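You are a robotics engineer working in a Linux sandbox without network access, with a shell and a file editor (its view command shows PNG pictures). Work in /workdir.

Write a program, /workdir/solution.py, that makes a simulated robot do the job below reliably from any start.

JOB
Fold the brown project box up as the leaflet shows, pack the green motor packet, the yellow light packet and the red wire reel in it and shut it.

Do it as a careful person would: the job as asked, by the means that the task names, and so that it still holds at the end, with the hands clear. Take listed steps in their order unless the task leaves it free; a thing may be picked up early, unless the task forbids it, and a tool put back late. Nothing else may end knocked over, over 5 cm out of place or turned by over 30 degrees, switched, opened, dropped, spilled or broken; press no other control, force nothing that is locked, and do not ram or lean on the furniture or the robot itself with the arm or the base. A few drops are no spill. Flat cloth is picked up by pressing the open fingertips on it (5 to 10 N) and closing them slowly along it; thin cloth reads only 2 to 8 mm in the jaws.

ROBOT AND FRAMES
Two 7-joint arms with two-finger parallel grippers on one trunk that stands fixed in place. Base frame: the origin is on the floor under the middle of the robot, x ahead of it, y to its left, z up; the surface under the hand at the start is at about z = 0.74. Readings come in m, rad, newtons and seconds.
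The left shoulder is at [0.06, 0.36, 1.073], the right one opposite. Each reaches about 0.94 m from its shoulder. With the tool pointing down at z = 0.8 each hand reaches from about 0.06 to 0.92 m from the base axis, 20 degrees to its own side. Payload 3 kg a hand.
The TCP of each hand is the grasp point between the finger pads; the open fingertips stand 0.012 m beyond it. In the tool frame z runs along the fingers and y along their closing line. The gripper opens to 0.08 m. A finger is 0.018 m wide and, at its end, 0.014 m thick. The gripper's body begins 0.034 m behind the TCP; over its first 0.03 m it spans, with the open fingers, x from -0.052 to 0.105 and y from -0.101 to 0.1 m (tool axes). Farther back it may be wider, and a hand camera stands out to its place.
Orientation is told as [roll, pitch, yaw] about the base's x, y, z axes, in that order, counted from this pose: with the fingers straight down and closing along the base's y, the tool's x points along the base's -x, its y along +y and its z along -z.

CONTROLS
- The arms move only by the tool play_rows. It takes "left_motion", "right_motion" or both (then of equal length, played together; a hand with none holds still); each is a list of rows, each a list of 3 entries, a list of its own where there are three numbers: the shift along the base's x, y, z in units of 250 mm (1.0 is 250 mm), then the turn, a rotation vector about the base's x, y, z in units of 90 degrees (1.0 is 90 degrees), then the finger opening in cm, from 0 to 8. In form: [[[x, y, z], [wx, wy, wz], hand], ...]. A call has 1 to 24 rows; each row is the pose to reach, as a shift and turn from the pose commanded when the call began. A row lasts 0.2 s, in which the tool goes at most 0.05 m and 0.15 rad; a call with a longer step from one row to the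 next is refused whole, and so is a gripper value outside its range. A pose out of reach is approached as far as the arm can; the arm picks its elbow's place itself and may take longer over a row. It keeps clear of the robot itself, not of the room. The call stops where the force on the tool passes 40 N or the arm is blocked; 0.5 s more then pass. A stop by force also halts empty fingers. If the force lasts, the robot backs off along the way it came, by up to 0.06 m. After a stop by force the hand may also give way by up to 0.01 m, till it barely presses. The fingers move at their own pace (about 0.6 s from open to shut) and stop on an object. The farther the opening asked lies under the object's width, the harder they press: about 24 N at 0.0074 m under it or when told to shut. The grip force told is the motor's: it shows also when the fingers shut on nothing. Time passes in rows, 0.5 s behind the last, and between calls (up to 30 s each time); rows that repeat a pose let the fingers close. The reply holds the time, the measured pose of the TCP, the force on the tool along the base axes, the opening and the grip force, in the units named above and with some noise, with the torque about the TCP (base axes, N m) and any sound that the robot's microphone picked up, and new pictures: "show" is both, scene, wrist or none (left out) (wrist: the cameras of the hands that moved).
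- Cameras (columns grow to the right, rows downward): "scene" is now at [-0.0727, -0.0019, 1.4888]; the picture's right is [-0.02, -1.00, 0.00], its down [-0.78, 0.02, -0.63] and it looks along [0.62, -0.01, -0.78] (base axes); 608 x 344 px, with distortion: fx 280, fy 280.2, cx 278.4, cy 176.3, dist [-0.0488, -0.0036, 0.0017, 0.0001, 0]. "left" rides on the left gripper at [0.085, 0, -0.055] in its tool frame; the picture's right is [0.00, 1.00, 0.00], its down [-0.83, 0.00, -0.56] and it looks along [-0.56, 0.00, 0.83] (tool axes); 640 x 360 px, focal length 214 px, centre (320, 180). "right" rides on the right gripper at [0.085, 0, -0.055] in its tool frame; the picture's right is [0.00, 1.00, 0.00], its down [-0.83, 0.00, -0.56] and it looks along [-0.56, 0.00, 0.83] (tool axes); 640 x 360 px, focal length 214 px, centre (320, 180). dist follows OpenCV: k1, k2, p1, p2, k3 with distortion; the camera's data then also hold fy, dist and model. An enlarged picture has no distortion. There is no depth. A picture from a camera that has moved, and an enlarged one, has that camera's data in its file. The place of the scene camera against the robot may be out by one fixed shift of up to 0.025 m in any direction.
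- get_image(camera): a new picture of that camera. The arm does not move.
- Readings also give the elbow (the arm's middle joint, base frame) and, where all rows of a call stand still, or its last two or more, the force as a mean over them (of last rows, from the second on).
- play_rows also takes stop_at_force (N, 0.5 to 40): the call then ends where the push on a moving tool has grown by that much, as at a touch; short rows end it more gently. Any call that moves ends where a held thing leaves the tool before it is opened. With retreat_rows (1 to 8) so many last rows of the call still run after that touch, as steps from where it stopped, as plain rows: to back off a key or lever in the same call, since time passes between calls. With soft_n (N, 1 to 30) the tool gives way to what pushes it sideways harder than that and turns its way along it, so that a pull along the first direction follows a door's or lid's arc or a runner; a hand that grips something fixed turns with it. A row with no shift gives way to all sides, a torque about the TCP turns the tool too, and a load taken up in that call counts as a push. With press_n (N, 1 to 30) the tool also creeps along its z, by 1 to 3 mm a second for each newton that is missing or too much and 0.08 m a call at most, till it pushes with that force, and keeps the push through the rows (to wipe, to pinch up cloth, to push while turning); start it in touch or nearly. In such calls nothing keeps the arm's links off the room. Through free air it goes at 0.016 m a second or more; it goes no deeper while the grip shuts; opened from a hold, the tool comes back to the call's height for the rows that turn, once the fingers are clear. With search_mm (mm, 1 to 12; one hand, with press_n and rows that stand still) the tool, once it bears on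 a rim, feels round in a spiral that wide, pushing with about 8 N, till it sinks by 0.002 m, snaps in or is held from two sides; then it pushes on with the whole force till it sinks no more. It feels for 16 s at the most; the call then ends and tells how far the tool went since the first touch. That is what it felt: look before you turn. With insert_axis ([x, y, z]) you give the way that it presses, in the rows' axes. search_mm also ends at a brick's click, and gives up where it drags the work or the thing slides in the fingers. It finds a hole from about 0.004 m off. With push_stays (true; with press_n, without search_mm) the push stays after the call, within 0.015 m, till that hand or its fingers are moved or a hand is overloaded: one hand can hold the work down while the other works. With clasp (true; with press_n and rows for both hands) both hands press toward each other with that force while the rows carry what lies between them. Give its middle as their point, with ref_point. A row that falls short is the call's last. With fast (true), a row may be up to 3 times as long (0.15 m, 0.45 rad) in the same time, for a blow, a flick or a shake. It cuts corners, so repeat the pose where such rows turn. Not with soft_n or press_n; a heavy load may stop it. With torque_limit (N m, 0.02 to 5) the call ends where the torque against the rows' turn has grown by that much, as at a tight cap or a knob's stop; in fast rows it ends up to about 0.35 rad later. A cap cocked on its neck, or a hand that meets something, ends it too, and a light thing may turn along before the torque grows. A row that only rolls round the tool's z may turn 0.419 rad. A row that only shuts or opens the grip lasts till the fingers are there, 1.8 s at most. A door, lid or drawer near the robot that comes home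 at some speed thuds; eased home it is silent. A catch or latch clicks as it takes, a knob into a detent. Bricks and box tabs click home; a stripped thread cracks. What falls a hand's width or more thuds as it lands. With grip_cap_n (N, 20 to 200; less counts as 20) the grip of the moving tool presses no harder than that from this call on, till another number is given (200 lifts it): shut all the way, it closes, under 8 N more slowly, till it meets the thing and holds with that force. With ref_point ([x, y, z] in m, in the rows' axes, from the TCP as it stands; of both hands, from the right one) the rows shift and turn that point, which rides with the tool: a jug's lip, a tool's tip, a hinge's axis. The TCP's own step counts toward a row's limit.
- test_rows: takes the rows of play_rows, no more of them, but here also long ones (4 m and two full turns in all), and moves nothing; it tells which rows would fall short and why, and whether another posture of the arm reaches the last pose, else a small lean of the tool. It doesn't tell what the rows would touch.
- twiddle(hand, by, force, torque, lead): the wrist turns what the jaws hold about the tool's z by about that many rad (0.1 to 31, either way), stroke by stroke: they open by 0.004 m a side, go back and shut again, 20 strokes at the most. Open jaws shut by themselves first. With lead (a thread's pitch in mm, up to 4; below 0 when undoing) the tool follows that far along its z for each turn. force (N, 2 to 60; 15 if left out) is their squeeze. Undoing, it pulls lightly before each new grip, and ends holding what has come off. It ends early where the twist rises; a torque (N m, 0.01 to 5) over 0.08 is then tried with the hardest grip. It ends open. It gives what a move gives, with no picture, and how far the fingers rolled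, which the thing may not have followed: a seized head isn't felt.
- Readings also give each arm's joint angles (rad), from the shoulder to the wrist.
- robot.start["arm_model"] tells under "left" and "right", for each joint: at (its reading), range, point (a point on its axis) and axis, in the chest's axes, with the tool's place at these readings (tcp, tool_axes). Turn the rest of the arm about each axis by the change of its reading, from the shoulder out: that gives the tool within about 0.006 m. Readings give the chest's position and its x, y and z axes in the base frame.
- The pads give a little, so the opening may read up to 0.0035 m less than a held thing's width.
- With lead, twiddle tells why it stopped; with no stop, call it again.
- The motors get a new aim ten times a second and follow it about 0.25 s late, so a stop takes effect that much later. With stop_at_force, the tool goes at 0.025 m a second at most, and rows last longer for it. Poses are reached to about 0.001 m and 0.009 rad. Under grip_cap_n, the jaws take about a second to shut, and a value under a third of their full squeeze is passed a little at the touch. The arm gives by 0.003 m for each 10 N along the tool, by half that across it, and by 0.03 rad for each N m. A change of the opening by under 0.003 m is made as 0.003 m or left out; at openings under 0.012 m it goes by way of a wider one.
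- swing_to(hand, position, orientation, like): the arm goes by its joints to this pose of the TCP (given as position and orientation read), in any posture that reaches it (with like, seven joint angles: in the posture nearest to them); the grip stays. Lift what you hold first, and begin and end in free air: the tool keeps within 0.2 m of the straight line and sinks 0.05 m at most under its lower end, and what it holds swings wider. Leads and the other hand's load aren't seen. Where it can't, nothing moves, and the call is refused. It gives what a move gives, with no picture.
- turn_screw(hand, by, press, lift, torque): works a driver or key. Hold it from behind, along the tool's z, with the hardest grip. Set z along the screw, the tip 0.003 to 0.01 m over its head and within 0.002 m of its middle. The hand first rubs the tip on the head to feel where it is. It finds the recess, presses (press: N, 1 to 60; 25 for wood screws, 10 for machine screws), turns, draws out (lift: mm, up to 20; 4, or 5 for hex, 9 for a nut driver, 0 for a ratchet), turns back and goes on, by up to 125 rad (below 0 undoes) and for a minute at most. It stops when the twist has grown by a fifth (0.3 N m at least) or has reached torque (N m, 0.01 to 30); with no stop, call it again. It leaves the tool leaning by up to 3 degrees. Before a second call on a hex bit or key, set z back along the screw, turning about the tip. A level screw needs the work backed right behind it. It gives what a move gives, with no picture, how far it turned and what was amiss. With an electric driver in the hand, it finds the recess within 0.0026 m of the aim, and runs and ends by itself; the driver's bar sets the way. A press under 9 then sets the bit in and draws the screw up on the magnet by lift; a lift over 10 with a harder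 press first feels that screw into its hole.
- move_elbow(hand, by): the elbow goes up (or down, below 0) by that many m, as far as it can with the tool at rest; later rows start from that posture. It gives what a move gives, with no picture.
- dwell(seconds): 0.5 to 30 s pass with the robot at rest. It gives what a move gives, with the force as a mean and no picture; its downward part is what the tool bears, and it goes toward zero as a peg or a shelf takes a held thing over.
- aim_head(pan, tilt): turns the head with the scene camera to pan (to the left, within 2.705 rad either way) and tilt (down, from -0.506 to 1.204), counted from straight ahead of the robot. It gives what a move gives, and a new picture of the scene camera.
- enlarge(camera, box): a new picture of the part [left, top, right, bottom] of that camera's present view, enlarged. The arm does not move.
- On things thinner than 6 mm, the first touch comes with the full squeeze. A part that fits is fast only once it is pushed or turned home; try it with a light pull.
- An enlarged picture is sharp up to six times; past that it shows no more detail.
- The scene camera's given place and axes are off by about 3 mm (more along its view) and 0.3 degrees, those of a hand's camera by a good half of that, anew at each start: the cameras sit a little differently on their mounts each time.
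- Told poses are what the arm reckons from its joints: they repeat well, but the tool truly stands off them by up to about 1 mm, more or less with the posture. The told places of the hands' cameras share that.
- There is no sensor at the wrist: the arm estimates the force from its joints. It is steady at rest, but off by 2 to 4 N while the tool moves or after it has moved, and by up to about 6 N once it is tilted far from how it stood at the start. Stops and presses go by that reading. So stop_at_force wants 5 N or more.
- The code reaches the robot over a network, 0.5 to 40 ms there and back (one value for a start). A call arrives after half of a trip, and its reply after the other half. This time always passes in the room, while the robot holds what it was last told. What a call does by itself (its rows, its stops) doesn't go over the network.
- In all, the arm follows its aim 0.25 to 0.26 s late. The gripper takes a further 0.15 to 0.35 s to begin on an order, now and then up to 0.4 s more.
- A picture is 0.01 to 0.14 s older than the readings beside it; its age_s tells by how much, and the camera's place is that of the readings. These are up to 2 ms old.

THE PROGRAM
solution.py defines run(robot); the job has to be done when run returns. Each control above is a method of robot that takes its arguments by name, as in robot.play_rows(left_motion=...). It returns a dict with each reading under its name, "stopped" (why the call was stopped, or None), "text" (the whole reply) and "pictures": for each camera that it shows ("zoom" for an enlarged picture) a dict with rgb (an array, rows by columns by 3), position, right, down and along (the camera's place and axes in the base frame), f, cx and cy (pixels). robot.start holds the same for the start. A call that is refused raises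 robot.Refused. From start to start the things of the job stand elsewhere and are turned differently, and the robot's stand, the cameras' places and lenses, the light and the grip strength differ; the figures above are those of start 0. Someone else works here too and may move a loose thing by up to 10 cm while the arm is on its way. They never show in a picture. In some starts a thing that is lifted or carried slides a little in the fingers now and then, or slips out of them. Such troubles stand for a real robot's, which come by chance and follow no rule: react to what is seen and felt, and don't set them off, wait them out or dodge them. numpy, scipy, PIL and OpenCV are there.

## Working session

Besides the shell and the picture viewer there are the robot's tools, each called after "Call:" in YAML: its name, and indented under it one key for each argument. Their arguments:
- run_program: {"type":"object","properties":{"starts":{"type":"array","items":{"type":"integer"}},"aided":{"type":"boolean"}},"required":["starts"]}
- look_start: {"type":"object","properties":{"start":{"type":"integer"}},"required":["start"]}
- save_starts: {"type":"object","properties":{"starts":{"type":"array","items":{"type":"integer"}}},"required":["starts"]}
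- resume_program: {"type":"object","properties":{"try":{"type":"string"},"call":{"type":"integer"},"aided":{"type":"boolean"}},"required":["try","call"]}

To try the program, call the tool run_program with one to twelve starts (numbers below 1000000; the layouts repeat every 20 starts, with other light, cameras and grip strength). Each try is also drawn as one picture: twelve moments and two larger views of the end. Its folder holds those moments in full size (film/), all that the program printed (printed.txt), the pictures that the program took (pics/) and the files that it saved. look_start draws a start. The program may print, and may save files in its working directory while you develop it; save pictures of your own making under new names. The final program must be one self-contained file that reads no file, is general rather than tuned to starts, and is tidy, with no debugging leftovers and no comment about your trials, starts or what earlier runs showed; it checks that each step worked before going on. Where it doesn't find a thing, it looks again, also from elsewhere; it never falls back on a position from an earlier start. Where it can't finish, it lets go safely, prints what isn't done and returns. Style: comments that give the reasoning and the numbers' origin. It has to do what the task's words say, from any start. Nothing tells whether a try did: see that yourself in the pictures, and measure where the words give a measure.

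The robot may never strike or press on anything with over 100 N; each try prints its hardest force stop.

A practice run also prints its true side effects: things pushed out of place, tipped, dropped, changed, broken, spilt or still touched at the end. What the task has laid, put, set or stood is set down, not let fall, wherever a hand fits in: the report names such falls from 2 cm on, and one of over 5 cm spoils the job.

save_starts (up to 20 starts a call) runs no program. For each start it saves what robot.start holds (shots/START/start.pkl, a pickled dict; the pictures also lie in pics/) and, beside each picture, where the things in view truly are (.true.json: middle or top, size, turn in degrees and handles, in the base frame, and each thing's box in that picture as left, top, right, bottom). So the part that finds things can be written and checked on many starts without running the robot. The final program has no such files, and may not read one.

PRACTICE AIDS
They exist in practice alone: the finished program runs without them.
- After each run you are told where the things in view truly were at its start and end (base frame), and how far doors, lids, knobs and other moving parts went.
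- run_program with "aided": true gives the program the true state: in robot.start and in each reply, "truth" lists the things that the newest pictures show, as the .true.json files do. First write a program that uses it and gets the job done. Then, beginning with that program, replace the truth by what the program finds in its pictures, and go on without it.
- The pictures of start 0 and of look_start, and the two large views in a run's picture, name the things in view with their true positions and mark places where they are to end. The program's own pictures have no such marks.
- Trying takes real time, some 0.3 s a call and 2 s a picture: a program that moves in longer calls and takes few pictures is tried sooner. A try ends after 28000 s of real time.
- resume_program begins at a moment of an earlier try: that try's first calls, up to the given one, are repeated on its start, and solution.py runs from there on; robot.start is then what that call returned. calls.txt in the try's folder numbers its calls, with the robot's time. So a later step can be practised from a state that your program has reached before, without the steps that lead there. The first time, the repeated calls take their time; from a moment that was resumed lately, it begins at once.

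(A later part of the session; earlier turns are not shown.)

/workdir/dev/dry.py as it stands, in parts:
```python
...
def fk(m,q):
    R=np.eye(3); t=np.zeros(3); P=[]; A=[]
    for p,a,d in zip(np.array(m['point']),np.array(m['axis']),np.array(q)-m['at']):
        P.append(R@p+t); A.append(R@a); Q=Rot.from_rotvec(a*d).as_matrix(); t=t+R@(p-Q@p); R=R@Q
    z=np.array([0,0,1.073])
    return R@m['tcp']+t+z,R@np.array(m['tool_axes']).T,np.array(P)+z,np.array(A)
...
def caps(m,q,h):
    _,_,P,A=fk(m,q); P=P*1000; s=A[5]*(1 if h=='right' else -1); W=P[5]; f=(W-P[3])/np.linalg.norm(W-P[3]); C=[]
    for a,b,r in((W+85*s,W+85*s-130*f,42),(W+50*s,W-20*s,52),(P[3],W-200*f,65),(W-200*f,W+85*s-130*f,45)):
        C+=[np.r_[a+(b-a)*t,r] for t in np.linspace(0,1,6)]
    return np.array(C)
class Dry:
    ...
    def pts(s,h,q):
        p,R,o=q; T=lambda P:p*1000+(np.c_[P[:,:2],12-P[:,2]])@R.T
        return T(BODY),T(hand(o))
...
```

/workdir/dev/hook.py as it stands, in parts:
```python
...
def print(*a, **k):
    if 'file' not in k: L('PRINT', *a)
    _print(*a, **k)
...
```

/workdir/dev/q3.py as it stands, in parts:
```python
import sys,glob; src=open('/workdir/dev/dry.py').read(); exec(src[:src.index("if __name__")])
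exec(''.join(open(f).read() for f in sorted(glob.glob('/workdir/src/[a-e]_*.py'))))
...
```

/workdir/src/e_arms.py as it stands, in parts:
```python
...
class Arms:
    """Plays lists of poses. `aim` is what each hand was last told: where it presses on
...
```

```bash
cd /workdir; dev/lg 062 5 'lock the front' | grep -v find; echo; dev/lg 062 7 'fold the near side' 'front ear'| grep -v find;  dev/lg 062 7 'lock the' | grep -v find
```

```text
#113 t209 == lock the front wall
#116 t213 look box 462,-30 y1.6 e[0.4 0.6] 0.6 sh0.62 mis373  | 
#118 t216 look box 462,-30 y1.6 e[0.4 0.5] 0.6 sh0.61 mis371  | 
#126 t239 heard: click, click
#127 t240 == fold the near back ear
#129 t244 look box 462,-34 y1.4 e[0.5 1.4] 0.4 sh0.59 mis367  | 
#131 t246 look box 463,-33 y1.4 e[0.  1.6] 0.4 sh0.61 mis374  | 
#138 t265 look box 464,-34 y1.4 e[-0.1  1.2] 0.4 sh0.78 mis98 nBE=91/90 | nBE90 fBE-12
#138 t265 == fold the far back ear
#145 t285 look box 462,-31 y2.3 e[1.2 0.7] -0.7 TILT2 sh0.65 mis76 fBE=96/90 | IW86 nBE90 fBE90
#145 t285 == fold the near wing
#148 t290 look box 461,-34 y2.4 e[0.5 1.2] 0.4 sh0.70 mis195  | 
#150 t292 look box 462,-34 y2.4 e[0.6 1.4] 0.4 sh0.69 mis207  | 
#155 t300 edge felt -4.8 table 3.9 l -133,170,4 o0 F-12,3,4 r 35,111,8 o40 F7,-1,13
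#161 t322 look box 462,-34 y0.6 e[0.2 0.9] -0.4 sh0.70 mis229 nW=94/95 | IW86 nBE90 nW95 fBE90
#161 t322 == fold the far wing
#164 t326 look box 460,-33 y0.8 e[0.3 0.6] -0.2 sh0.65 mis262  | 
#166 t329 look box 460,-33 y0.8 e[0.3 0.7] -0.2 sh0.62 mis241  | 
#169 t336 edge felt 0.0 table 3.8 l 133,172,5 o0 F8,0,0 r -14,121,8 o79 F-1,-2,18
#175 t357 look box 461,-32 y1.3 e[0.8 0.5] 0.3 sh0.57 mis260 fW=96/94 | IW86 nBE90 nW95 fBE90 fW94
#175 t357 == fold the flap
#178 t366 edge felt 0.0 table 2.6 l 33,250,3 o0 F1,9,0 r -14,120,8 o79 F-1,-2,18
#184 t379 look box 461,-34 y0.5 e[0.6 2. ] -0.5 sh0.59 mis230 Fp=54/51 | IW86 Fp51 nBE90 nW94 fBE90 fW94
#184 t379 == raise the lid
#187 t383 look box 460,-34 y0.6 e[0.1 1.3] -0.4 sh0.83 mis81  | 
#189 t386 look box 460,-34 y0.5 e[0.4 1.2] -0.5 sh0.82 mis105  | 
#195 t404 STOP row 18 (left hand): passed its limit at 40 N (the readings are from after the l 4,245,10 o40 F2,2,2 r 1,-46,51 o79 F2,1,2
#195 t404 ! raise the lid: row 18 (left hand): passed its limit at 40 N the measured one.
#201 t411 look box 461,-35 y-0.0 e[0.8 0.9] -1.0 sh0.71 mis26 BW=12/-0 Li=0/3 | IW86 Li3 Fp56 nBE90 nW94 fBE90 fW94
#203 t416 look box 461,-35 y0.9 e[0.7 1.2] -0.1 sh0.81 mis181  | 
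#205 t418 look box 461,-35 y0.9 e[0.7 1.1] -0.1 sh0.82 mis221  | 
#206 t421 STOP row 12 (left hand): passed its limit at 40 N (the readings are from after the l -1,244,11 o40 F1,1,1 r 0,-45,51 o79 F2,0,0
#206 t421 ! raise the lid: row 12 (left hand): passed its limit at 40 N the measured one.
#212 t429 look box 462,-35 y1.1 e[0.5 0.7] 0.1 sh0.89 mis0 BW=15/14 Li=0/2 | WT94 IW85 BW14 Li2 Fp56 nBE90 nW94 fBE90 fW94
#214 t433 look box 462,-35 y1.1 e[0.6 0.6] 0.1 sh0.79 mis73  | 
#216 t435 look box 461,-36 y1.1 e[0.5 0.5] 0.1 sh0.78 mis85  | 
#217 t438 STOP row 12 (left hand): passed its limit at 40 N (the readings are from after the l -2,243,11 o40 F2,1,2 r 0,-45,51 o79 F2,3,2
#217 t438 ! raise the lid: row 12 (left hand): passed its limit at 40 N the measured one.
#223 t445 look box 462,-36 y0.9 e[0.3 0.8] -0.1 sh0.90 mis0 BW=13/12 Li=4/2 | WT94 IW85 BW12 Li2 Fp56 nBE90 nW94 fBE90 fW94
#225 t450 look box 462,-36 y0.9 e[0.3 0.6] -0.1 sh0.83 mis70  | 
#227 t452 look box 462,-36 y0.8 e[0.3 0.9] -0.2 sh0.81 mis95  | 
#228 t456 STOP row 12 (left hand): passed its limit at 40 N (the readings are from after the l 2,243,10 o40 F1,2,0 r 0,-45,51 o79 F4,0,0
#228 t456 ! raise the lid: row 12 (left hand): passed its limit at 40 N the measured one.
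#228 t456 PRINT Not done: raise the lid; pack the green motor packet; pack the yellow light packet; pack the red wire reel; shut the box.
#232 t463 FINAL box 462,-36 y0.8 e[0.4 1.9] -0.2 WT94 IW85 BW12 Li2 Fp56 nBE90 nW94 fBE90 fW94 [('38,354,10', 0), ('133,296,9', 0), ('-53,-214,10', 0)]

#73 t107 == fold the near side
#75 t113 STOP row 8 (right hand): passed its limit at 40 N (the readings are from after the l -1,104,7 o80 F-1,0,2 r -154,21,3 o10 F-1,1,1
#75 t113 ! fold the near side: row 8 (right hand): passed its limit at 40 N the measured one.
#81 t120 look box 483,-29 y0.5 e[-0.6  0.6] -0.5 sh0.92 mis116 nS=1/0 | fS89 fFE-14 fBE-15
#83 t125 look box 484,-30 y0.5 e[-0.3 -0. ] -0.5 sh0.72 mis494  | 
#85 t127 look box 484,-30 y0.5 e[-0.1  0.2] -0.5 sh0.72 mis574  | 
#89 t136 edge felt -1.7 table 2.8 l 0,103,7 o80 F1,1,19 r -145,24,3 o0 F-10,-3,3
#95 t158 look box 490,-28 y1.6 e[ 0.  -0.3] -0.4 sh0.63 mis578 nS=90/90 | nS90 nFE-18 nBE-18 fS89 fFE-14 fBE-15
#95 t158 == fold the near front ear
#126 t233 == lock the front wall
#129 t237 look box 487,-27 y1.7 e[0.5 0.7] -0.3 sh0.72 mis570  | 
#131 t239 look box 488,-27 y1.7 e[-0.3  0.9] -0.3 sh0.71 mis616  | 
#137 t257 heard: click, click
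#140 t263 == fold the near back ear
#142 t267 look box 488,-32 y1.7 e[0.1 0.4] -0.3 sh0.61 mis316  | 
#144 t270 look box 488,-31 y1.8 e[0.3 0.6] -0.2 sh0.66 mis299  | 
#151 t289 look box 489,-32 y1.5 e[0.2 0.4] 0.5 sh0.80 mis95 nBE=91/91 | nBE91 fBE-15
#151 t289 == fold the far back ear
#158 t308 look box 489,-31 y1.8 e[-0.3  0.6] -0.2 sh0.84 mis119 fBE=92/91 | nBE91 fBE91
#158 t308 == fold the near wing
#161 t313 look box 488,-32 y1.8 e[0.3 1.3] -0.2 sh0.65 mis364  | 
#163 t315 look box 489,-32 y1.8 e[0.6 1.5] -0.2 sh0.64 mis474  | 
#165 t319 STOP row 7 (left hand): passed its limit at 40 N (the readings are from after the  l -139,173,4 o0 F0,-1,-1 r 36,113,9 o40 F-1,0,4
#165 t319 ! fold the near wing: row 7 (left hand): passed its limit at 40 N the measured one.
#171 t329 look box 488,-32 y1.7 e[0.4 0.9] -0.3 sh0.96 mis0 nW=2/0 | nBE91 fBE91
#173 t334 look box 489,-32 y1.7 e[0.6 1.1] -0.3 sh0.67 mis452  | 
#175 t337 look box 489,-32 y1.7 e[0.6 1. ] -0.3 sh0.66 mis511  | 
#180 t346 edge felt -3.0 table 4.0 l -132,171,4 o0 F-11,1,0 r 35,112,8 o40 F1,1,18
#186 t367 look box 490,-32 y0.5 e[-0.1  1. ] -0.5 sh0.66 mis490 nW=94/95 | nBE91 nW95 fBE91
#186 t367 == fold the far wing
#189 t371 look box 487,-32 y0.6 e[0.3 0.7] -0.4 sh0.65 mis623  | 
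#191 t374 look box 488,-32 y0.6 e[0.5 0.9] -0.4 sh0.65 mis646  | 
#195 t382 edge felt -2.0 table 4.6 l 131,172,6 o0 F10,0,-1 r -15,120,8 o80 F-4,0,22
#201 t403 look box 487,-31 y1.3 e[-0.3  0.9] 0.3 sh0.61 mis652 fW=96/96 | nBE91 nW95 fBE90 fW96
#201 t403 == fold the flap
#204 t412 edge felt 0.0 table 3.0 l 31,251,3 o0 F3,10,0 r -14,121,8 o80 F-5,0,22
#210 t425 look box 487,-33 y0.5 e[-0.4  1.1] -0.5 sh0.61 mis663 Fp=54/52 | Fp52 nBE91 nW95 fBE90 fW96
#210 t425 == raise the lid
#213 t430 look box 487,-33 y0.5 e[-0.5  0.8] -0.5 sh0.90 mis74  | 
#215 t432 look box 486,-33 y0.5 e[-0.5  1.2] -0.5 sh0.90 mis105  | 
#226 t461 look box 487,-33 y0.7 e[-0.   1.7] -0.3 sh0.84 mis119 BW=50/47 Li=8/13 | BW47 Li13 Fp57 nBE91 nW95 fBE90 fW96
#226 t461 == pack the green motor packet
#228 t464 look box 486,-34 y0.6 e[-0.7  1. ] -0.4 sh0.82 mis105  | 
#238 t480 look box 486,-34 y0.6 e[-0.7  1.1] -0.4 sh0.92 mis0  | 
#244 t490 == pack the yellow light packet
#245 t490 look box 486,-34 y0.6 e[-0.7  1.1] -0.4 sh0.93 mis0  | 
#255 t503 look box 486,-34 y0.6 e[-0.5  1.2] -0.4 sh0.83 mis71  | 
#257 t508 STOP row 10 (left hand): changed by as much as was asked  l -40,-12,10 o35 F0,0,0 r -25,-245,99 o80 F-2,1,0
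#261 t514 == pack the red wire reel
#262 t514 look box 486,-34 y0.6 e[-0.1  0.9] -0.4 sh0.93 mis0  | 
#272 t526 look box 486,-34 y0.6 e[-0.2  0.9] -0.4 sh0.77 mis221  | 
#274 t529 STOP row 10 (right hand): changed by as much as was asked; the commanded pose now  l -14,335,100 o80 F0,1,0 r 0,33,10 o40 F0,0,1
#278 t534 == shut the box
#281 t539 look box 486,-34 y0.6 e[-0.  1.] -0.4 sh0.85 mis174  | 
#283 t541 look box 486,-34 y0.6 e[-0.  1.] -0.4 sh0.85 mis153  | 
#296 t578 look box 486,-37 y1.8 e[-0.4  1.2] -0.2 sh0.95 mis1 Li=83/88 | WT94 IW85 BW86 Li88 Fp90 nBE89 nW94 fBE89 fW95
#302 t598 look box 486,-36 y1.9 e[-0.3  0.8] -0.1 sh0.92 mis62 Li=84/93 | WT94 IW85 BW87 Li93 Fp86 nBE89 nW94 fBE89 fW95
#302 t598 PRINT Not yet able to shut the box.
#305 t603 look box 485,-36 y1.9 e[-0.5  1. ] -0.1 sh0.82 mis116  | 
#307 t606 look box 486,-36 y1.9 e[-0.2  0.7] -0.1 sh0.73 mis133  | 
#320 t644 look box 486,-40 y2.3 e[0.2 1. ] 0.3 sh0.93 mis74 Li=84/91 | WT94 IW85 BW87 Li91 Fp88 nBE89 nW94 fBE89 fW95
#326 t665 look box 486,-39 y2.3 e[0.5 1.7] 0.3 sh0.81 mis66 Li=84/93 | WT94 IW85 BW87 Li93 Fp86 nBE89 nW94 fBE89 fW95
#326 t665 PRINT Not yet able to shut the box.
#329 t669 look box 486,-40 y2.4 e[0.5 1.1] 0.4 sh0.81 mis129  | 
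#331 t672 look box 486,-40 y2.3 e[0.5 1.4] 0.3 sh0.79 mis131  | 
#344 t709 look box 487,-43 y2.7 e[-0.3  1.1] -0.3 sh0.87 mis96 Li=83/91 | WT94 IW85 BW87 Li91 Fp88 nBE89 nW94 fBE89 fW95
#350 t729 look box 487,-42 y2.9 e[0.  1.5] -0.1 sh0.89 mis60 Li=84/93 | WT94 IW85 BW87 Li93 Fp86 nBE89 nW94 fBE89 fW95
#350 t729 PRINT Not yet able to shut the box.
#353 t734 look box 487,-42 y2.8 e[-0.1  1.7] -0.2 sh0.75 mis112  | 
#355 t736 look box 487,-42 y2.8 e[-0.   1.5] -0.2 sh0.77 mis123  | 
#368 t773 look box 487,-47 y2.9 e[0.1 1.3] -0.1 sh0.83 mis81 Li=84/93 | WT95 IW85 BW87 Li93 Fp86 nBE89 nW94 fBE89 fW95
#374 t793 look box 487,-47 y2.9 e[0.4 1.1] -0.1 sh0.85 mis83 Li=84/93 | WT95 IW85 BW87 Li93 Fp86 nBE89 nW94 fBE89 fW95
#374 t793 PRINT Not yet able to shut the box.
#374 t793 PRINT Not done: shut the box.
#378 t798 FINAL box 487,-47 y2.9 e[0.4 1.1] -0.1 WT95 IW85 BW87 Li93 Fp86 nBE89 nW94 fBE89 fW95 [('38,-10,13', 0), ('-40,-9,12', 0), ('-1,27,13', 0)]
```

```bash
cd /workdir; cat > dev/x1.py <<'E'
_pl = Arms.play
def play2(self, ways, **k):
    try: return _pl(self, ways, **k)
    except Upset: raise StopIteration
Arms.play = play2
E
dev/build "from=062_start18:far side,062_start19:raise the front,062_start19:near wing" v=2 extra=x1.py; grep -h "edge felt" runs/06[12]*/log.txt | awk '{printf "%s/%s ", $7,$5} END {print ""}'; dev/lg 062 9 'clear the' 'front ear' | grep -v "find [gyr].* f[0-9][0-9][0-9][0-9]"
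```

```text
/workdir/runs/062_start18/state_071_fold_the_far_side.b64
/workdir/runs/062_start19/state_097_raise_the_front_wall.b64
/workdir/runs/062_start19/state_164_fold_the_near_wing.b64
1371 lines
2.5/0.0 -0.6/5.0 -0.3/6.9 0.3/0.0 3.9/-4.7 3.5/-2.1 2.3/0.0 2.7/0.0 2.7/-1.3 0.5/0.0 3.9/-4.5 4.0/-2.1 2.6/0.0 3.0/0.0 2.8/0.0 2.8/-1.3 0.6/-1.3 2.7/0.0 2.6/-1.7 0.3/1.8 3.9/-4.8 3.8/0.0 2.6/0.0 3.2/0.0 2.8/-1.7 0.4/1.4 4.0/-3.0 4.6/-2.0 3.0/0.0 2.2/-1.3 2.5/-5.3 2.5/0.0 0.1/0.0 3.6/-4.8 3.6/-1.6 2.4/0.0 
#21 t22 == clear the table round the blank
#27 t27 find yellow f214 697,209 y95 h18 e[-0.4 -2.8] 0 z9 t0
#32 t35 STOP row 8 (left hand): the held thing left the tool; the commanded pose is now the measured one l 267,93,21 o25 F1,-1,2 r -230,-136,100 o80 F1,1,2
#32 t35 ! clear the table round the blank: the hand lost what it held.
#38 t42 look box 624,-6 y48.6 e[-0.3 -1.1] 0.6 sh1.00 mis0  | 
#45 t47 find red f214 442,-156 y-2 h20 e[ 0.9 -0.1] -64 z10 t0
#50 t54 STOP row 7 (right hand): the held thing left the tool; the commanded pose is now the measured one l 201,252,100 o80 F-1,0,0 r -277,3,35 o31 F3,2,0
#50 t54 ! clear the table round the blank: the hand lost what it held.
#56 t61 look box 624,-6 y48.6 e[-0.3 -1. ] 0.6 sh1.00 mis1  | 
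#63 t66 find red f214 438,-195 y-2 h20 e[-0.3 -0.7] -43 z10 t0
#75 t81 == turn the blank
#76 t81 look box 624,-6 y48.6 e[-0.2 -0.9] 0.6 sh1.00 mis1  | 
#78 t85 look box 624,-6 y48.5 e[-0.6 -1.2] 0.5 sh0.71 mis269  | 
#80 t91 MOVED brown project box [0.623, -0.005, 0.742] [0.536, -0.031, 0.741]
#82 t94 look box 537,-33 y0.1 e[ 0.8 -1.6] 0.1 sh0.99 mis151  | 
#82 t94 == fold the far side
#84 t96 look box 537,-33 y0.1 e[ 0.7 -1.7] 0.1 sh0.81 mis609  | 
#86 t99 look box 537,-33 y0.1 e[ 1.2 -1.9] 0.1 sh0.79 mis643  | 
#90 t107 edge felt -1.3 table 2.2 l -1,103,6 o80 F-6,1,20 r 143,23,4 o0 F12,0,0
#96 t130 look box 535,-33 y-0.8 e[ 1.2 -1.2] 0.2 sh0.69 mis552 fS=89/88 | fS88 fFE-10 fBE-11
#96 t130 == fold the near side
#102 t140 edge felt -5.3 table 2.5 l 0,102,6 o79 F7,2,16 r -144,22,3 o0 F-10,-5,0
#103 t142 STOP row 7 (left hand): passed its limit at 40 N (the readings are from after the  l -4,98,6 o80 F0,1,3 r -143,24,17 o0 F1,2,0
#103 t142 ! fold the near side: row 7 (left hand): passed its limit at 40 N the measured one.
#109 t150 look box 552,-25 y4.4 e[ 0.6 -1.6] 0.4 sh0.91 mis107 nS=0/-0 | fS87 fFE-10 fBE-10
#111 t154 look box 552,-25 y4.4 e[ 0.5 -1.7] 0.4 sh0.69 mis572  | 
#113 t157 look box 552,-25 y4.4 e[ 0.6 -1.8] 0.4 sh0.68 mis607  | 
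#116 t165 edge felt 0.0 table 2.5 l 2,103,6 o80 F1,1,17 r -144,23,3 o0 F-8,0,2
#122 t187 look box 559,-22 y6.4 e[ 0.9 -1.8] 0.4 sh0.71 mis483 nS=88/88 | nS88 nFE-12 nBE-12 fS87 fFE-10 fBE-10
#122 t187 == fold the near front ear
```

Call:
resume_program:
  try: "062_start18"
  call: 71
  aided: true

```text
start 18: the program ran to its end; ended at 111 s after 10 calls; force stops 0; side effects: hk box lid is still touched; hk box right side is still touched; picture: runs/063_start18/film.png
truly, at the start (base frame, m): brown project box middle [0.492, -0.184, 0.741], turned -65.0 degrees; green motor packet middle [0.589, 0.127, 0.75], turned 34.0 degrees; brown project box inside top [0.493, -0.183, 0.743], turned -65.0 degrees; yellow light packet middle [0.428, 0.066, 0.749], turned 24.0 degrees; red wire reel middle [0.591, -0.351, 0.75], turned 23.0 degrees; brown project box left lid wing middle [0.588, -0.028, 0.741], turned to 0.0 degrees (shut 90.0, open 0.0); brown project box left back ear middle [0.515, -0.051, 0.741], turned to 0.0 degrees (shut 90.0, open 0.0); brown project box left side middle [0.445, -0.083, 0.741], turned to 0.0 degrees (shut 90.0, open 0.0); brown project box right front ear middle [0.466, -0.318, 0.741], turned to -0.0 degrees (shut 90.0, open 0.0); brown project box right side middle [0.539, -0.284, 0.741], turned to 0.0 degrees (shut 90.0, open 0.0); brown project box right back ear middle [0.609, -0.251, 0.741], turned to 0.0 degrees (shut 90.0, open 0.0); brown project box lid middle [0.629, -0.119, 0.741], turned to -0.0 degrees (shut 90.0, open 0.0); brown project box lid flap middle [0.691, -0.09, 0.741], turned to 0.0 degrees (shut 90.0, open 0.0); brown project box back wall middle [0.562, -0.15, 0.741], turned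 to -0.0 degrees (shut 90.0, open 0.0); deck spacer middle [0.536, 0.42, 0.766], turned 90.0 degrees; brown project box left front ear middle [0.372, -0.118, 0.741], turned to -0.0 degrees (shut 90.0, open 0.0)
truly, at the end (base frame, m): brown project box middle [0.48, -0.08, 0.741], turned -1.0 degrees; green motor packet middle [0.644, 0.184, 0.75], turned -45.0 degrees; brown project box inside top [0.48, -0.078, 0.743], turned -1.0 degrees; yellow light packet middle [0.58, 0.248, 0.749], turned -45.0 degrees; red wire reel middle [0.615, -0.423, 0.75], turned -23.0 degrees; brown project box back wall middle [0.481, -0.001, 0.741], turned to -0.1 degrees (shut 90.0, open 0.0); brown project box right side middle [0.582, -0.081, 0.759], turned to 53.2 degrees (shut 90.0, open 0.0); brown project box lid middle [0.482, 0.072, 0.741], turned to 0.1 degrees (shut 90.0, open 0.0); brown project box right back ear middle [0.583, -0.003, 0.759], turned to 0.8 degrees (shut 90.0, open 0.0); brown project box right front ear middle [0.581, -0.161, 0.759], turned to 0.0 degrees (shut 90.0, open 0.0); brown project box right lid wing middle [0.582, 0.073, 0.742], turned to 0.2 degrees (shut 90.0, open 0.0); brown project box left lid wing middle [0.382, 0.076, 0.742], turned to 0.2 degrees (shut 90.0, open 0.0); brown project box lid flap middle [0.483, 0.14, 0.742], turned to 0.0 degrees (shut 90.0, open 0.0); brown project box left back ear middle [0.371, 0.0, 0.742], turned to 1.2 degrees (shut 90.0, open 0.0); brown project box left side middle [0.37, -0.078, 0.741], turned to 0.0 degrees (shut 90.0, open 0.0); brown project box front wall middle [0.479, -0.158, 0.742], turned to 0.0 degrees (shut 90.0, open 0.0)
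truly, parts that move: brown project box left lid wing turns from 90 (shut) to 0 (open) degrees: 0 at the start, 0 to 0.2 on the way, 0.2 at the end; brown project box left back ear turns from 90 (shut) to 0 (open) degrees: 0 at the start, 0 to 1.2 on the way, 1.2 at the end; brown project box left side turns from 90 (shut) to 0 (open) degrees: 0 at the start, -0.5 to 0 on the way, 0 at the end; brown project box right front ear turns from 90 (shut) to 0 (open) degrees: -0 at the start, -0 to -0 on the way, 0 at the end; brown project box right side turns from 90 (shut) to 0 (open) degrees: 0 at the start, -0.2 to 53.2 on the way, 53.2 at the end; brown project box right back ear turns from 90 (shut) to 0 (open) degrees: 0 at the start, 0 to 0.8 on the way, 0.8 at the end; brown project box lid turns from 90 (shut) to 0 (open) degrees: -0 at the start, -0 to 0.4 on the way, 0.1 at the end; brown project box lid flap turns from 90 (shut) to 0 (open) degrees: 0 at the start, 0 to 0 on the way, 0 at the end
```

Call:
resume_program:
  try: "062_start19"
  call: 97
  aided: true

```text
start 19: the program ran to its end; ended at 205 s after 13 calls; force stops 0; side effects: hk box is still touched; hk box inner is still touched; picture: runs/064_start19/film.png
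truly, at the start (base frame, m): brown project box middle [0.478, 0.084, 0.741], turned 110.0 degrees; green motor packet middle [0.38, 0.276, 0.75], turned 41.0 degrees; brown project box inside top [0.476, 0.083, 0.743], turned 110.0 degrees; yellow light packet middle [0.567, 0.345, 0.749], turned -97.0 degrees; red wire reel middle [0.452, -0.148, 0.75], turned 160.0 degrees; brown project box left side middle [0.515, -0.02, 0.741], turned to 0.0 degrees (shut 90.0, open 0.0); brown project box left back ear middle [0.442, -0.046, 0.741], turned to 0.0 degrees (shut 90.0, open 0.0); brown project box left front ear middle [0.59, 0.007, 0.741], turned to -0.0 degrees (shut 90.0, open 0.0); brown project box left lid wing middle [0.366, -0.062, 0.741], turned to 0.0 degrees (shut 90.0, open 0.0); brown project box back wall middle [0.404, 0.058, 0.741], turned to -0.0 degrees (shut 90.0, open 0.0); brown project box front wall middle [0.551, 0.11, 0.741], turned to -0.0 degrees (shut 90.0, open 0.0); brown project box lid middle [0.335, 0.033, 0.741], turned to -0.0 degrees (shut 90.0, open 0.0); brown project box wall top middle [0.575, 0.119, 0.741], turned to -0.0 degrees (shut 90.0, open 0.0); brown project box inner wall middle [0.598, 0.127, 0.741], turned to -0.0 degrees (shut 90.0, open 0.0); brown project box lid flap middle [0.27, 0.01, 0.741], turned to 0.0 degrees (shut 90.0, open 0.0); box leaflet middle [0.781, 0.015, 0.873], turned -104.0 degrees
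truly, at the end (base frame, m): brown project box middle [0.439, 0.051, 0.741], turned 0.0 degrees; brown project box inside top [0.439, 0.052, 0.743], turned 0.0 degrees; yellow light packet middle [0.567, 0.345, 0.749], turned -97.0 degrees; red wire reel middle [0.452, -0.204, 0.75], turned 115.0 degrees; brown project box inner wall middle [0.439, -0.039, 0.803], turned to 6.6 degrees (shut 90.0, open 0.0); brown project box wall top middle [0.439, -0.032, 0.78], turned to 9.9 degrees (shut 90.0, open 0.0); brown project box back wall middle [0.438, 0.129, 0.741], turned to 0.2 degrees (shut 90.0, open 0.0); brown project box front wall middle [0.439, -0.018, 0.759], turned to 55.8 degrees (shut 90.0, open 0.0); brown project box right side middle [0.528, 0.051, 0.763], turned to 88.7 degrees (shut 90.0, open 0.0); brown project box left front ear middle [0.377, -0.003, 0.763], turned to 90.7 degrees (shut 90.0, open 0.0); brown project box right front ear middle [0.501, -0.002, 0.764], turned to 90.4 degrees (shut 90.0, open 0.0); brown project box left side middle [0.349, 0.05, 0.763], turned to 89.0 degrees (shut 90.0, open 0.0); brown project box right back ear middle [0.533, 0.128, 0.763], turned to -13.0 degrees (shut 90.0, open 0.0); brown project box left back ear middle [0.341, 0.126, 0.763], turned to -18.7 degrees (shut 90.0, open 0.0); brown project box lid middle [0.437, 0.202, 0.742], turned to -0.0 degrees (shut 90.0, open 0.0); brown project box right lid wing middle [0.537, 0.205, 0.742], turned to 0.3 degrees (shut 90.0, open 0.0)
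truly, parts that move: brown project box left side turns from 90 (shut) to 0 (open) degrees: 0 at the start, -0.2 to 152.4 on the way, 89 at the end; brown project box left back ear turns from 90 (shut) to 0 (open) degrees: 0 at the start, -43.7 to 0.8 on the way, -18.7 at the end; brown project box left front ear turns from 90 (shut) to 0 (open) degrees: -0 at the start, -43.2 to 154.3 on the way, 90.7 at the end; brown project box left lid wing turns from 90 (shut) to 0 (open) degrees: 0 at the start, 0 to 0.4 on the way, 0.4 at the end; brown project box back wall turns from 90 (shut) to 0 (open) degrees: -0 at the start, -0.2 to 0.2 on the way, 0.2 at the end; brown project box front wall turns from 90 (shut) to 0 (open) degrees: -0 at the start, -0 to 55.8 on the way, 55.8 at the end; brown project box lid turns from 90 (shut) to 0 (open) degrees: -0 at the start, -0 to 0.5 on the way, -0 at the end; brown project box wall top turns from 90 (shut) to 0 (open) degrees: -0 at the start, -0.8 to 13.9 on the way, 9.9 at the end
```

```bash
cd /workdir; tail -n 7 runs/063_start18/log.txt | cut -c1-420; tail -n 7 runs/064_start19/log.txt | cut -c1-420; cat dev/dry.py
```

```text
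#79 t109 TEXT right joints allow a turn about the tool's z of: [1.745, -1.92]
#79 t109     l 1,102,6 o80 F-7,0,18 r 154,26,16 o0 F-1,-1,2 fS16 l[35,33,5,127,67,16,-116] e252,216,1294 r[54,48,-30,103,59,40,-105] e260,-155,1230
#80 t111 TEXT right hand out of reach, approached as far as the arm can: row 8 (row 8: the arm would meet the other arm; short by 0.009 m and 0.0 rad)
#80 t111 TEXT right joints allow a turn about the tool's z of: [0.698, -0.175]
#80 t111     l 1,103,6 o80 F-6,-1,17 r 129,24,28 o0 F7,1,2 fS53 l[35,33,5,127,67,16,-116] e252,216,1294 r[59,45,-33,109,63,40,-106] e240,-151,1249
#80 t111 SHORT l 1,103,6 o80 F-6,-1,17 r 129,24,28 o0 F7,1,2 lag ['55,-1,13'] l[35,33,5,127,67,16,-116] e252,216,1294 r[59,45,-33,109,63,40,-106] e240,-151,1249
#80 t111 TEST every row is in reach
#108 t202 TEXT right joints allow a turn about the tool's z of: [0.524, -5.061]
#108 t202     l 0,20,5 o80 F-2,2,21 r 1,-169,8 o0 F2,1,1 FW7 nS89 nFE91 nBE-19 fS89 fFE90 fBE-13 l[-95,-38,137,135,90,35,-123] e136,124,1286 r[136,-62,-115,137,-86,54,85] e325,-510,1191
#109 t205 TEXT right hand out of reach, approached as far as the arm can: row 10 (row 10: the arm would meet the other arm; short by 0.004 m and 0.017 rad)
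#109 t205 TEXT right joints allow a turn about the tool's z of: [0.524, 0.0]
#109 t205     l 0,20,5 o80 F-2,4,21 r 0,-102,55 o0 F2,1,2 FW56 WT10 IW7 nS89 nFE91 nBE-19 fS89 fFE90 fBE-13 l[-95,-38,137,135,90,35,-123] e136,124,1286 r[129,-73,-113,138,-90,35,81] e314,-556,1136
#109 t205 SHORT l 0,20,5 o80 F-2,4,21 r 0,-102,55 o0 F2,1,2 lag ['0,-32,-2'] l[-95,-38,137,135,90,35,-123] e136,124,1286 r[129,-73,-113,138,-90,35,81] e314,-556,1136
#109 t205 TEST every row is in reach
# offline run of solution.py with a perfect robot: prints the least gap between the hands and the least height of hand body/camera
import sys, json, glob, pickle, numpy as np
from scipy.spatial import cKDTree
from scipy.spatial.transform import Rotation as Rot
DOWN=np.diag([-1.,1,-1])
def boxpts(x0,x1,y0,y1,w0,w1,d=7):
    g=[np.linspace(a,b,max(2,int((b-a)/d)+1)) for a,b in((x0,x1),(y0,y1),(w0,w1))]
    P=np.array(np.meshgrid(*g,indexing='ij')).reshape(3,-1).T
    k=np.zeros(len(P),bool)
    for i in range(3): k|=(P[:,i]==g[i][0])|(P[:,i]==g[i][-1])
    return P[k]
def cyl(r,w0,w1): return np.array([[r*np.cos(a),r*np.sin(a),w] for a in np.linspace(0,6.28,36) for w in np.arange(w0,w1+1,10)])
BODY=np.vstack([boxpts(-20,20,-102,102,46,70),boxpts(-29,29,-102,102,70,110),boxpts(-52,-29,-13,13,57,93),cyl(44,120,170),cyl(50,180,290)]+
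   [[[x,y,w] for x,w in((77,75),(96,68),(110,81),(90,94),(93,80),(60,100),(45,105)) for y in(-14,0,14)]])
def hand(o):
    f=np.vstack([boxpts(-8.7,8.7,o/2,o/2+14,0,18),boxpts(-9,9,o/2+5,o/2+20,18,30),boxpts(-10.5,10.5,o/2+5,o/2+26,30,46)])
    return np.vstack([f,f*[1,-1,1]])
def fk(m,q):
    R=np.eye(3); t=np.zeros(3); P=[]; A=[]
    for p,a,d in zip(np.array(m['point']),np.array(m['axis']),np.array(q)-m['at']):
        P.append(R@p+t); A.append(R@a); Q=Rot.from_rotvec(a*d).as_matrix(); t=t+R@(p-Q@p); R=R@Q
    z=np.array([0,0,1.073])
    return R@m['tcp']+t+z,R@np.array(m['tool_axes']).T,np.array(P)+z,np.array(A)
def ik(m,q,p,R):
    lo,hi=np.array(m['range']).T
    for it in range(40):
        p1,R1,P,A=fk(m,q); e=np.r_[p-p1,Rot.from_matrix(R@R1.T).as_rotvec()]
        if np.abs(e).max()<2e-4: break
        J=np.vstack([np.cross(A,p1-P).T,A.T]); Ji=J.T@np.linalg.inv(J@J.T+2e-4*np.eye(6)); dq=Ji@e+(it<2)*(np.eye(7)-Ji@J)@np.array([0,0,-.3*q[2],0,-.1*q[4],0,0]); q=np.clip(q+dq*min(1,.15/np.abs(dq).max()),lo,hi)
    return q,np.abs(e).max(),min((q-lo).min(),(hi-q).min()),int(np.argmin(np.minimum(q-lo,hi-q)))+1
def caps(m,q,h):
    _,_,P,A=fk(m,q); P=P*1000; s=A[5]*(1 if h=='right' else -1); W=P[5]; f=(W-P[3])/np.linalg.norm(W-P[3]); C=[]
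    for a,b,r in((W+85*s,W+85*s-130*f,42),(W+50*s,W-20*s,52),(P[3],W-200*f,65),(W-200*f,W+85*s-130*f,45)):
        C+=[np.r_[a+(b-a)*t,r] for t in np.linspace(0,1,6)]
    return np.array(C)
class Dry:
    class Refused(Exception): pass
    def __init__(s,start,box=None):
        s.start=pickle.load(open(f'/workdir/shots/{start}/start.pkl','rb')); T={}
        for f in glob.glob(f'/workdir/shots/{start}/pics/*.true.json'):
            for t in json.load(open(f))['things']: T[t['name']]=t
        if box: T['brown project box'].update(centre=[box[0],box[1],.741],yaw=box[2])
        s.start['truth']=list(T.values()); s.r=dict(s.start); s.r.update(stopped=None,text=''); s.n=0; s.t=0
        s.st={h:[np.array(s.start[h+'_position']),Rot.from_euler('xyz',s.start[h+'_orientation']).as_matrix()@DOWN,80] for h in('left','right')}
        s.m=s.start['arm_model']; s.q={h:np.array(s.m[h]['at']) for h in s.m}
    def pts(s,h,q):
        p,R,o=q; T=lambda P:p*1000+(np.c_[P[:,:2],12-P[:,2]])@R.T
        return T(BODY),T(hand(o))
    def play_rows(s,left_motion=None,right_motion=None,**kw):
        M={h:m for h,m in(('left',left_motion),('right',right_motion)) if m}; q0={h:list(s.st[h]) for h in s.st}; s.n+=1
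        tip=(999,0); gap=(999,0); low=999; ag=(999,0); lim=(9,'')
        for i in range(len(next(iter(M.values())))):
            for h,m in M.items():
                q=[q0[h][0]+np.array(m[i][0])*.25,Rot.from_rotvec(np.array(m[i][1])*np.pi/2).as_matrix()@q0[h][1],m[i][2]*10]
                if not kw.get('fast') and np.linalg.norm(q[0]-s.st[h][0])>.0501: print('  !! long row',s.n)
                s.st[h]=q; s.q[h],e,mg,j=ik(s.m[h],s.q[h],q[0],q[1]); lim=min(lim,(mg-(e>.002),h+str(j)))
            A,B=s.pts('left',s.st['left']),s.pts('right',s.st['right'])
            d=cKDTree(np.vstack(A)).query(np.vstack(B),distance_upper_bound=60)[0].min(); gap=min(gap,(d,i)); low=min(low,A[0][:,2].min()-740,B[0][:,2].min()-740)
            tip=min(tip,(float(min(A[1][:,2].min(),B[1][:,2].min())-740),i))
            CA,CB=caps(s.m['left'],s.q['left'],'left'),caps(s.m['right'],s.q['right'],'right')
            d=min((np.linalg.norm(CA[:,None,:3]-CB[None,:,:3],axis=2)-CA[:,3:]-CB[:,3]).min(),(cKDTree(B[0]).query(CA[:,:3])[0]-CA[:,3]).min(),(cKDTree(A[0]).query(CB[:,:3])[0]-CB[:,3]).min()); ag=min(ag,(d,i))
            s.t+=.2
        s.t+=.5
        if tip[0]<-.3 and not -4.2<tip[0]<-3.8 and not -2.6<tip[0]<-2.4: print('[!!%d tip %.1f r%d]'%(s.n,*tip),end=' ')
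        if gap[0]<30 or low<6 or ag[0]<0 or lim[0]<.1: gap=(float(gap[0]),gap[1]); ag=(float(ag[0]),ag[1]); low=float(low); lim=(float(lim[0]),lim[1]); print('[!%d'%s.n+(' gap %.0f r%d'%gap)*(gap[0]<30)+(' arms %.0f r%d'%ag)*(ag[0]<0)+(' low %.0f'%low)*(low<6)+(' lim %.2f %s'%lim)*(lim[0]<.1)+']',end=' ')
        for h in s.st:
            s.r[h+'_position']=s.st[h][0]; s.r[h+'_orientation']=Rot.from_matrix(s.st[h][1]@DOWN).as_euler('xyz'); s.r[h+'_opening']=s.st[h][2]/1000
        return dict(s.r)
    def get_image(s,camera): s.n+=1; return dict(s.r)
    def enlarge(s,**k): s.n+=1; r=dict(s.r); r['pictures']={'zoom':s.start['pictures']['scene']}; return r
    def dwell(s,**k): return dict(s.r)
if __name__=='__main__':
    import os; os.chdir('/tmp'); ns={'DRY':True}; exec(open('/workdir/solution.py').read(),ns)
    d=Dry(0,(float(os.environ.get('BX',.5)),float(os.environ.get('BY',-.04)),float(os.environ.get('BA',0))))
    if '-v' not in sys.argv: ns['Rig'].rep=lambda s,t:print(t,s.n,end='; ')
    ns['run'](d); print('\ntime %.0f'%d.t)
```

```bash
cd /workdir; ls runs/063_start18/film runs/064_start19/film; python3 - <<'E'
from PIL import Image
import glob
fs=[sorted(glob.glob('/workdir/runs/%s/film/*'%r))[-1] for r in ('063_start18','064_start19')]
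for r in ('063_start18','064_start19'):
    im=Image.open('/workdir/runs/%s/film.png'%r); print(im.size)
a=[Image.open('/workdir/runs/%s/film.png'%r) for r in ('063_start18','064_start19')]
W,H=a[0].size; h=int(H*0.38)
o=Image.new('RGB',(W,2*h))
for k,i in enumerate(a): o.paste(i.crop((0,H-h,W,H)),(0,k*h))
o.resize((1200,int(2*h*1200/W))).save('/workdir/pics/m.png')
E
```

```text
runs/063_start18/film:
00_0s.png
01_13s.png
02_18s.png
03_30s.png
04_41s.png
05_53s.png
06_58s.png
07_70s.png
08_83s.png
09_96s.png
10_101s.png
11_111s.png

runs/064_start19/film:
00_0s.png
01_14s.png
02_30s.png
03_45s.png
04_56s.png
05_73s.png
06_84s.png
07_115s.png
08_138s.png
09_156s.png
10_186s.png
11_205s.png
(1280, 1000)
(1280, 1000)
```

View /workdir/pics/m.png

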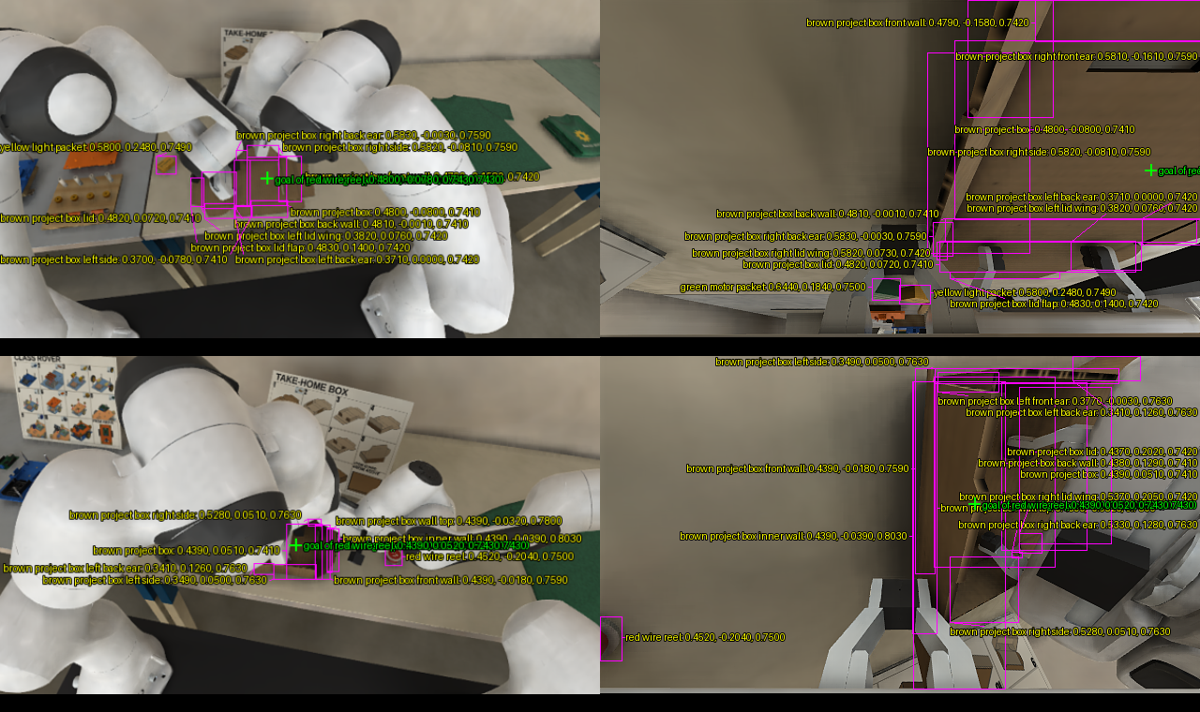

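```bash
cd /workdir; cat > /tmp/a.py <<'E'
import sys; src=open('/workdir/dev/dry.py').read(); exec(src[:src.index("if __name__")])
np.set_printoptions(precision=0,suppress=True,linewidth=200)
d=Dry(0)
for ql,qr,o in (([35,33,5,127,67,16,-116],[59,45,-33,109,63,40,-106],0),([35,33,5,127,67,16,-116],[54,48,-30,103,59,40,-105],0),([-95,-38,137,135,90,35,-123],[129,-73,-113,138,-90,35,81],0)):
    Q={'left':np.radians(ql),'right':np.radians(qr)}; H={}
    for h in Q:
        p,R,P,A=fk(d.m[h],Q[h]); H[h]=d.pts(h,(p,R,80 if h=='left' else o)); print(h,'tcp',p*1e3,'wrist',P[5]*1e3,'j6 axis',A[5]*100,'elbow',P[3]*1e3)
    print(' hands',cKDTree(np.vstack(H['left'])).query(np.vstack(H['right']))[0].min())
    for sl in('left','right'):
      for sr in('left','right'):
        CA,CB=caps(d.m['left'],Q['left'],sl),caps(d.m['right'],Q['right'],sr)
        D=np.linalg.norm(CA[:,None,:3]-CB[None,:,:3],axis=2)-CA[:,3:]-CB[:,3]
        a=cKDTree(H['right'][0]).query(CA[:,:3])[0]-CA[:,3]; b=cKDTree(H['left'][0]).query(CB[:,:3])[0]-CB[:,3]
        print('  ',sl,sr,'caps %.0f'%D.min(),np.unravel_index(D.argmin(),D.shape),'Lcap-Rhand %.0f'%a.min(),a.argmin(),'Rcap-Lhand %.0f'%b.min(),b.argmin())
E
python3 /tmp/a.py | sed 's/np.int64//g'; grep -o "^#[0-9]* t[0-9]*\|l\[.*" runs/063_start18/log.txt | paste -s | sed 's/\t#/\n#/g' | grep "l\["; grep -o "^#[0-9]* t[0-9]*\|l\[.*" runs/064_start19/log.txt | paste -s | sed 's/\t#/\n#/g' | grep "l\["
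```

```text
left tcp [483.  28. 754.] wrist [406.  71. 961.] j6 axis [-43.  84. -33.] elbow [ 253.  216. 1293.]
right tcp [606. -60. 776.] wrist [523. -89. 983.] j6 axis [29. 92. 25.] elbow [ 239. -150. 1247.]
 hands 45.83342839303165
   left left caps 18 ((0), (11)) Lcap-Rhand 97 0 Rcap-Lhand 83 11
   left right caps -6 ((3), (23)) Lcap-Rhand 97 0 Rcap-Lhand 53 0
   right left caps 67 ((11), (11)) Lcap-Rhand 116 11 Rcap-Lhand 83 11
   right right caps 46 ((11), (2)) Lcap-Rhand 116 11 Rcap-Lhand 53 0
left tcp [483.  28. 754.] wrist [406.  71. 961.] j6 axis [-43.  84. -33.] elbow [ 253.  216. 1293.]
right tcp [636. -60. 769.] wrist [549. -90. 975.] j6 axis [25. 94. 24.] elbow [ 259. -156. 1231.]
 hands 57.657389118014336
   left left caps 39 ((0), (11)) Lcap-Rhand 119 0 Rcap-Lhand 89 11
   left right caps 0 ((2), (23)) Lcap-Rhand 119 0 Rcap-Lhand 61 1
   right left caps 85 ((11), (11)) Lcap-Rhand 138 11 Rcap-Lhand 89 11
   right right caps 54 ((11), (3)) Lcap-Rhand 138 11 Rcap-Lhand 61 1
left tcp [440.  72. 756.] wrist [366.  85. 968.] j6 axis [-55.  80. -24.] elbow [ 137.  124. 1285.]
right tcp [438. -55. 804.] wrist [ 427. -227.  948.] j6 axis [-99.  13.   8.] elbow [ 315. -554. 1135.]
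 hands 41.50220643559233
   left left caps 151 ((0), (11)) Lcap-Rhand 15 0 Rcap-Lhand 237 11
   left right caps 149 ((0), (6)) Lcap-Rhand 15 0 Rcap-Lhand 237 8
   right left caps 192 ((11), (11)) Lcap-Rhand 39 11 Rcap-Lhand 237 11
   right right caps 186 ((11), (6)) Lcap-Rhand 39 11 Rcap-Lhand 237 8
#71 t93	l[40,5,-24,153,5,23,-79] e160,321,1382 r[21,3,-16,156,2,22,-87] e157,-347,1385
#72 t96	l[36,30,4,129,65,17,-113] e242,219,1305 r[21,3,-16,155,2,22,-87] e157,-347,1385
#74 t98	l[35,33,5,127,67,15,-116] e252,216,1294 r[21,3,-16,155,2,22,-87] e157,-347,1385
#76 t101	l[35,33,5,127,67,15,-116] e252,216,1294 r[26,43,1,106,28,28,-88] e306,-238,1250
#77 t104	l[35,33,5,127,67,15,-116] e252,216,1294 r[27,44,0,105,30,27,-90] e309,-233,1241
#78 t106	l[35,33,5,127,67,16,-116] e252,216,1294 r[39,44,-12,106,46,30,-99] e286,-198,1245
#79 t109	l[35,33,5,127,67,16,-116] e252,216,1294 r[54,48,-30,103,59,40,-105] e260,-155,1230
#80 t111	l[35,33,5,127,67,16,-116] e252,216,1294 r[59,45,-33,109,63,40,-106] e240,-151,1249
#80 t111	l[35,33,5,127,67,16,-116] e252,216,1294 r[59,45,-33,109,63,40,-106] e240,-151,1249
#97 t180	l[-102,-35,134,142,96,41,-141] e164,150,1301 r[110,-62,-95,149,-79,64,-16] e233,-598,1215
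#98 t182	l[-100,-32,132,144,94,40,-139] e157,159,1311 r[110,-62,-95,148,-79,64,-16] e233,-598,1215
#99 t183	l[-93,-36,135,136,88,35,-121] e130,131,1295 r[110,-62,-95,148,-79,64,-16] e233,-598,1215
#101 t186	l[-95,-38,137,135,90,35,-123] e136,124,1286 r[110,-62,-95,148,-79,64,-16] e233,-598,1215
#103 t190	l[-95,-38,137,135,90,35,-123] e136,124,1286 r[136,-61,-114,137,-85,54,85] e323,-510,1196
#104 t192	l[-95,-38,137,135,90,35,-123] e136,124,1286 r[137,-62,-116,136,-87,53,85] e328,-508,1188
#105 t195	l[-95,-38,137,135,90,35,-123] e136,124,1286 r[139,-63,-116,135,-86,54,86] e333,-499,1186
#106 t197	l[-95,-38,137,135,90,35,-123] e136,124,1286 r[130,-65,-109,139,-85,47,82] e310,-539,1184
#107 t201	l[-95,-38,137,135,90,35,-123] e136,124,1286 r[130,-65,-109,139,-85,47,82] e310,-539,1184
#108 t202	l[-95,-38,137,135,90,35,-123] e136,124,1286 r[136,-62,-115,137,-86,54,85] e325,-510,1191
#109 t205	l[-95,-38,137,135,90,35,-123] e136,124,1286 r[129,-73,-113,138,-90,35,81] e314,-556,1136
#109 t205	l[-95,-38,137,135,90,35,-123] e136,124,1286 r[129,-73,-113,138,-90,35,81] e314,-556,1136
```

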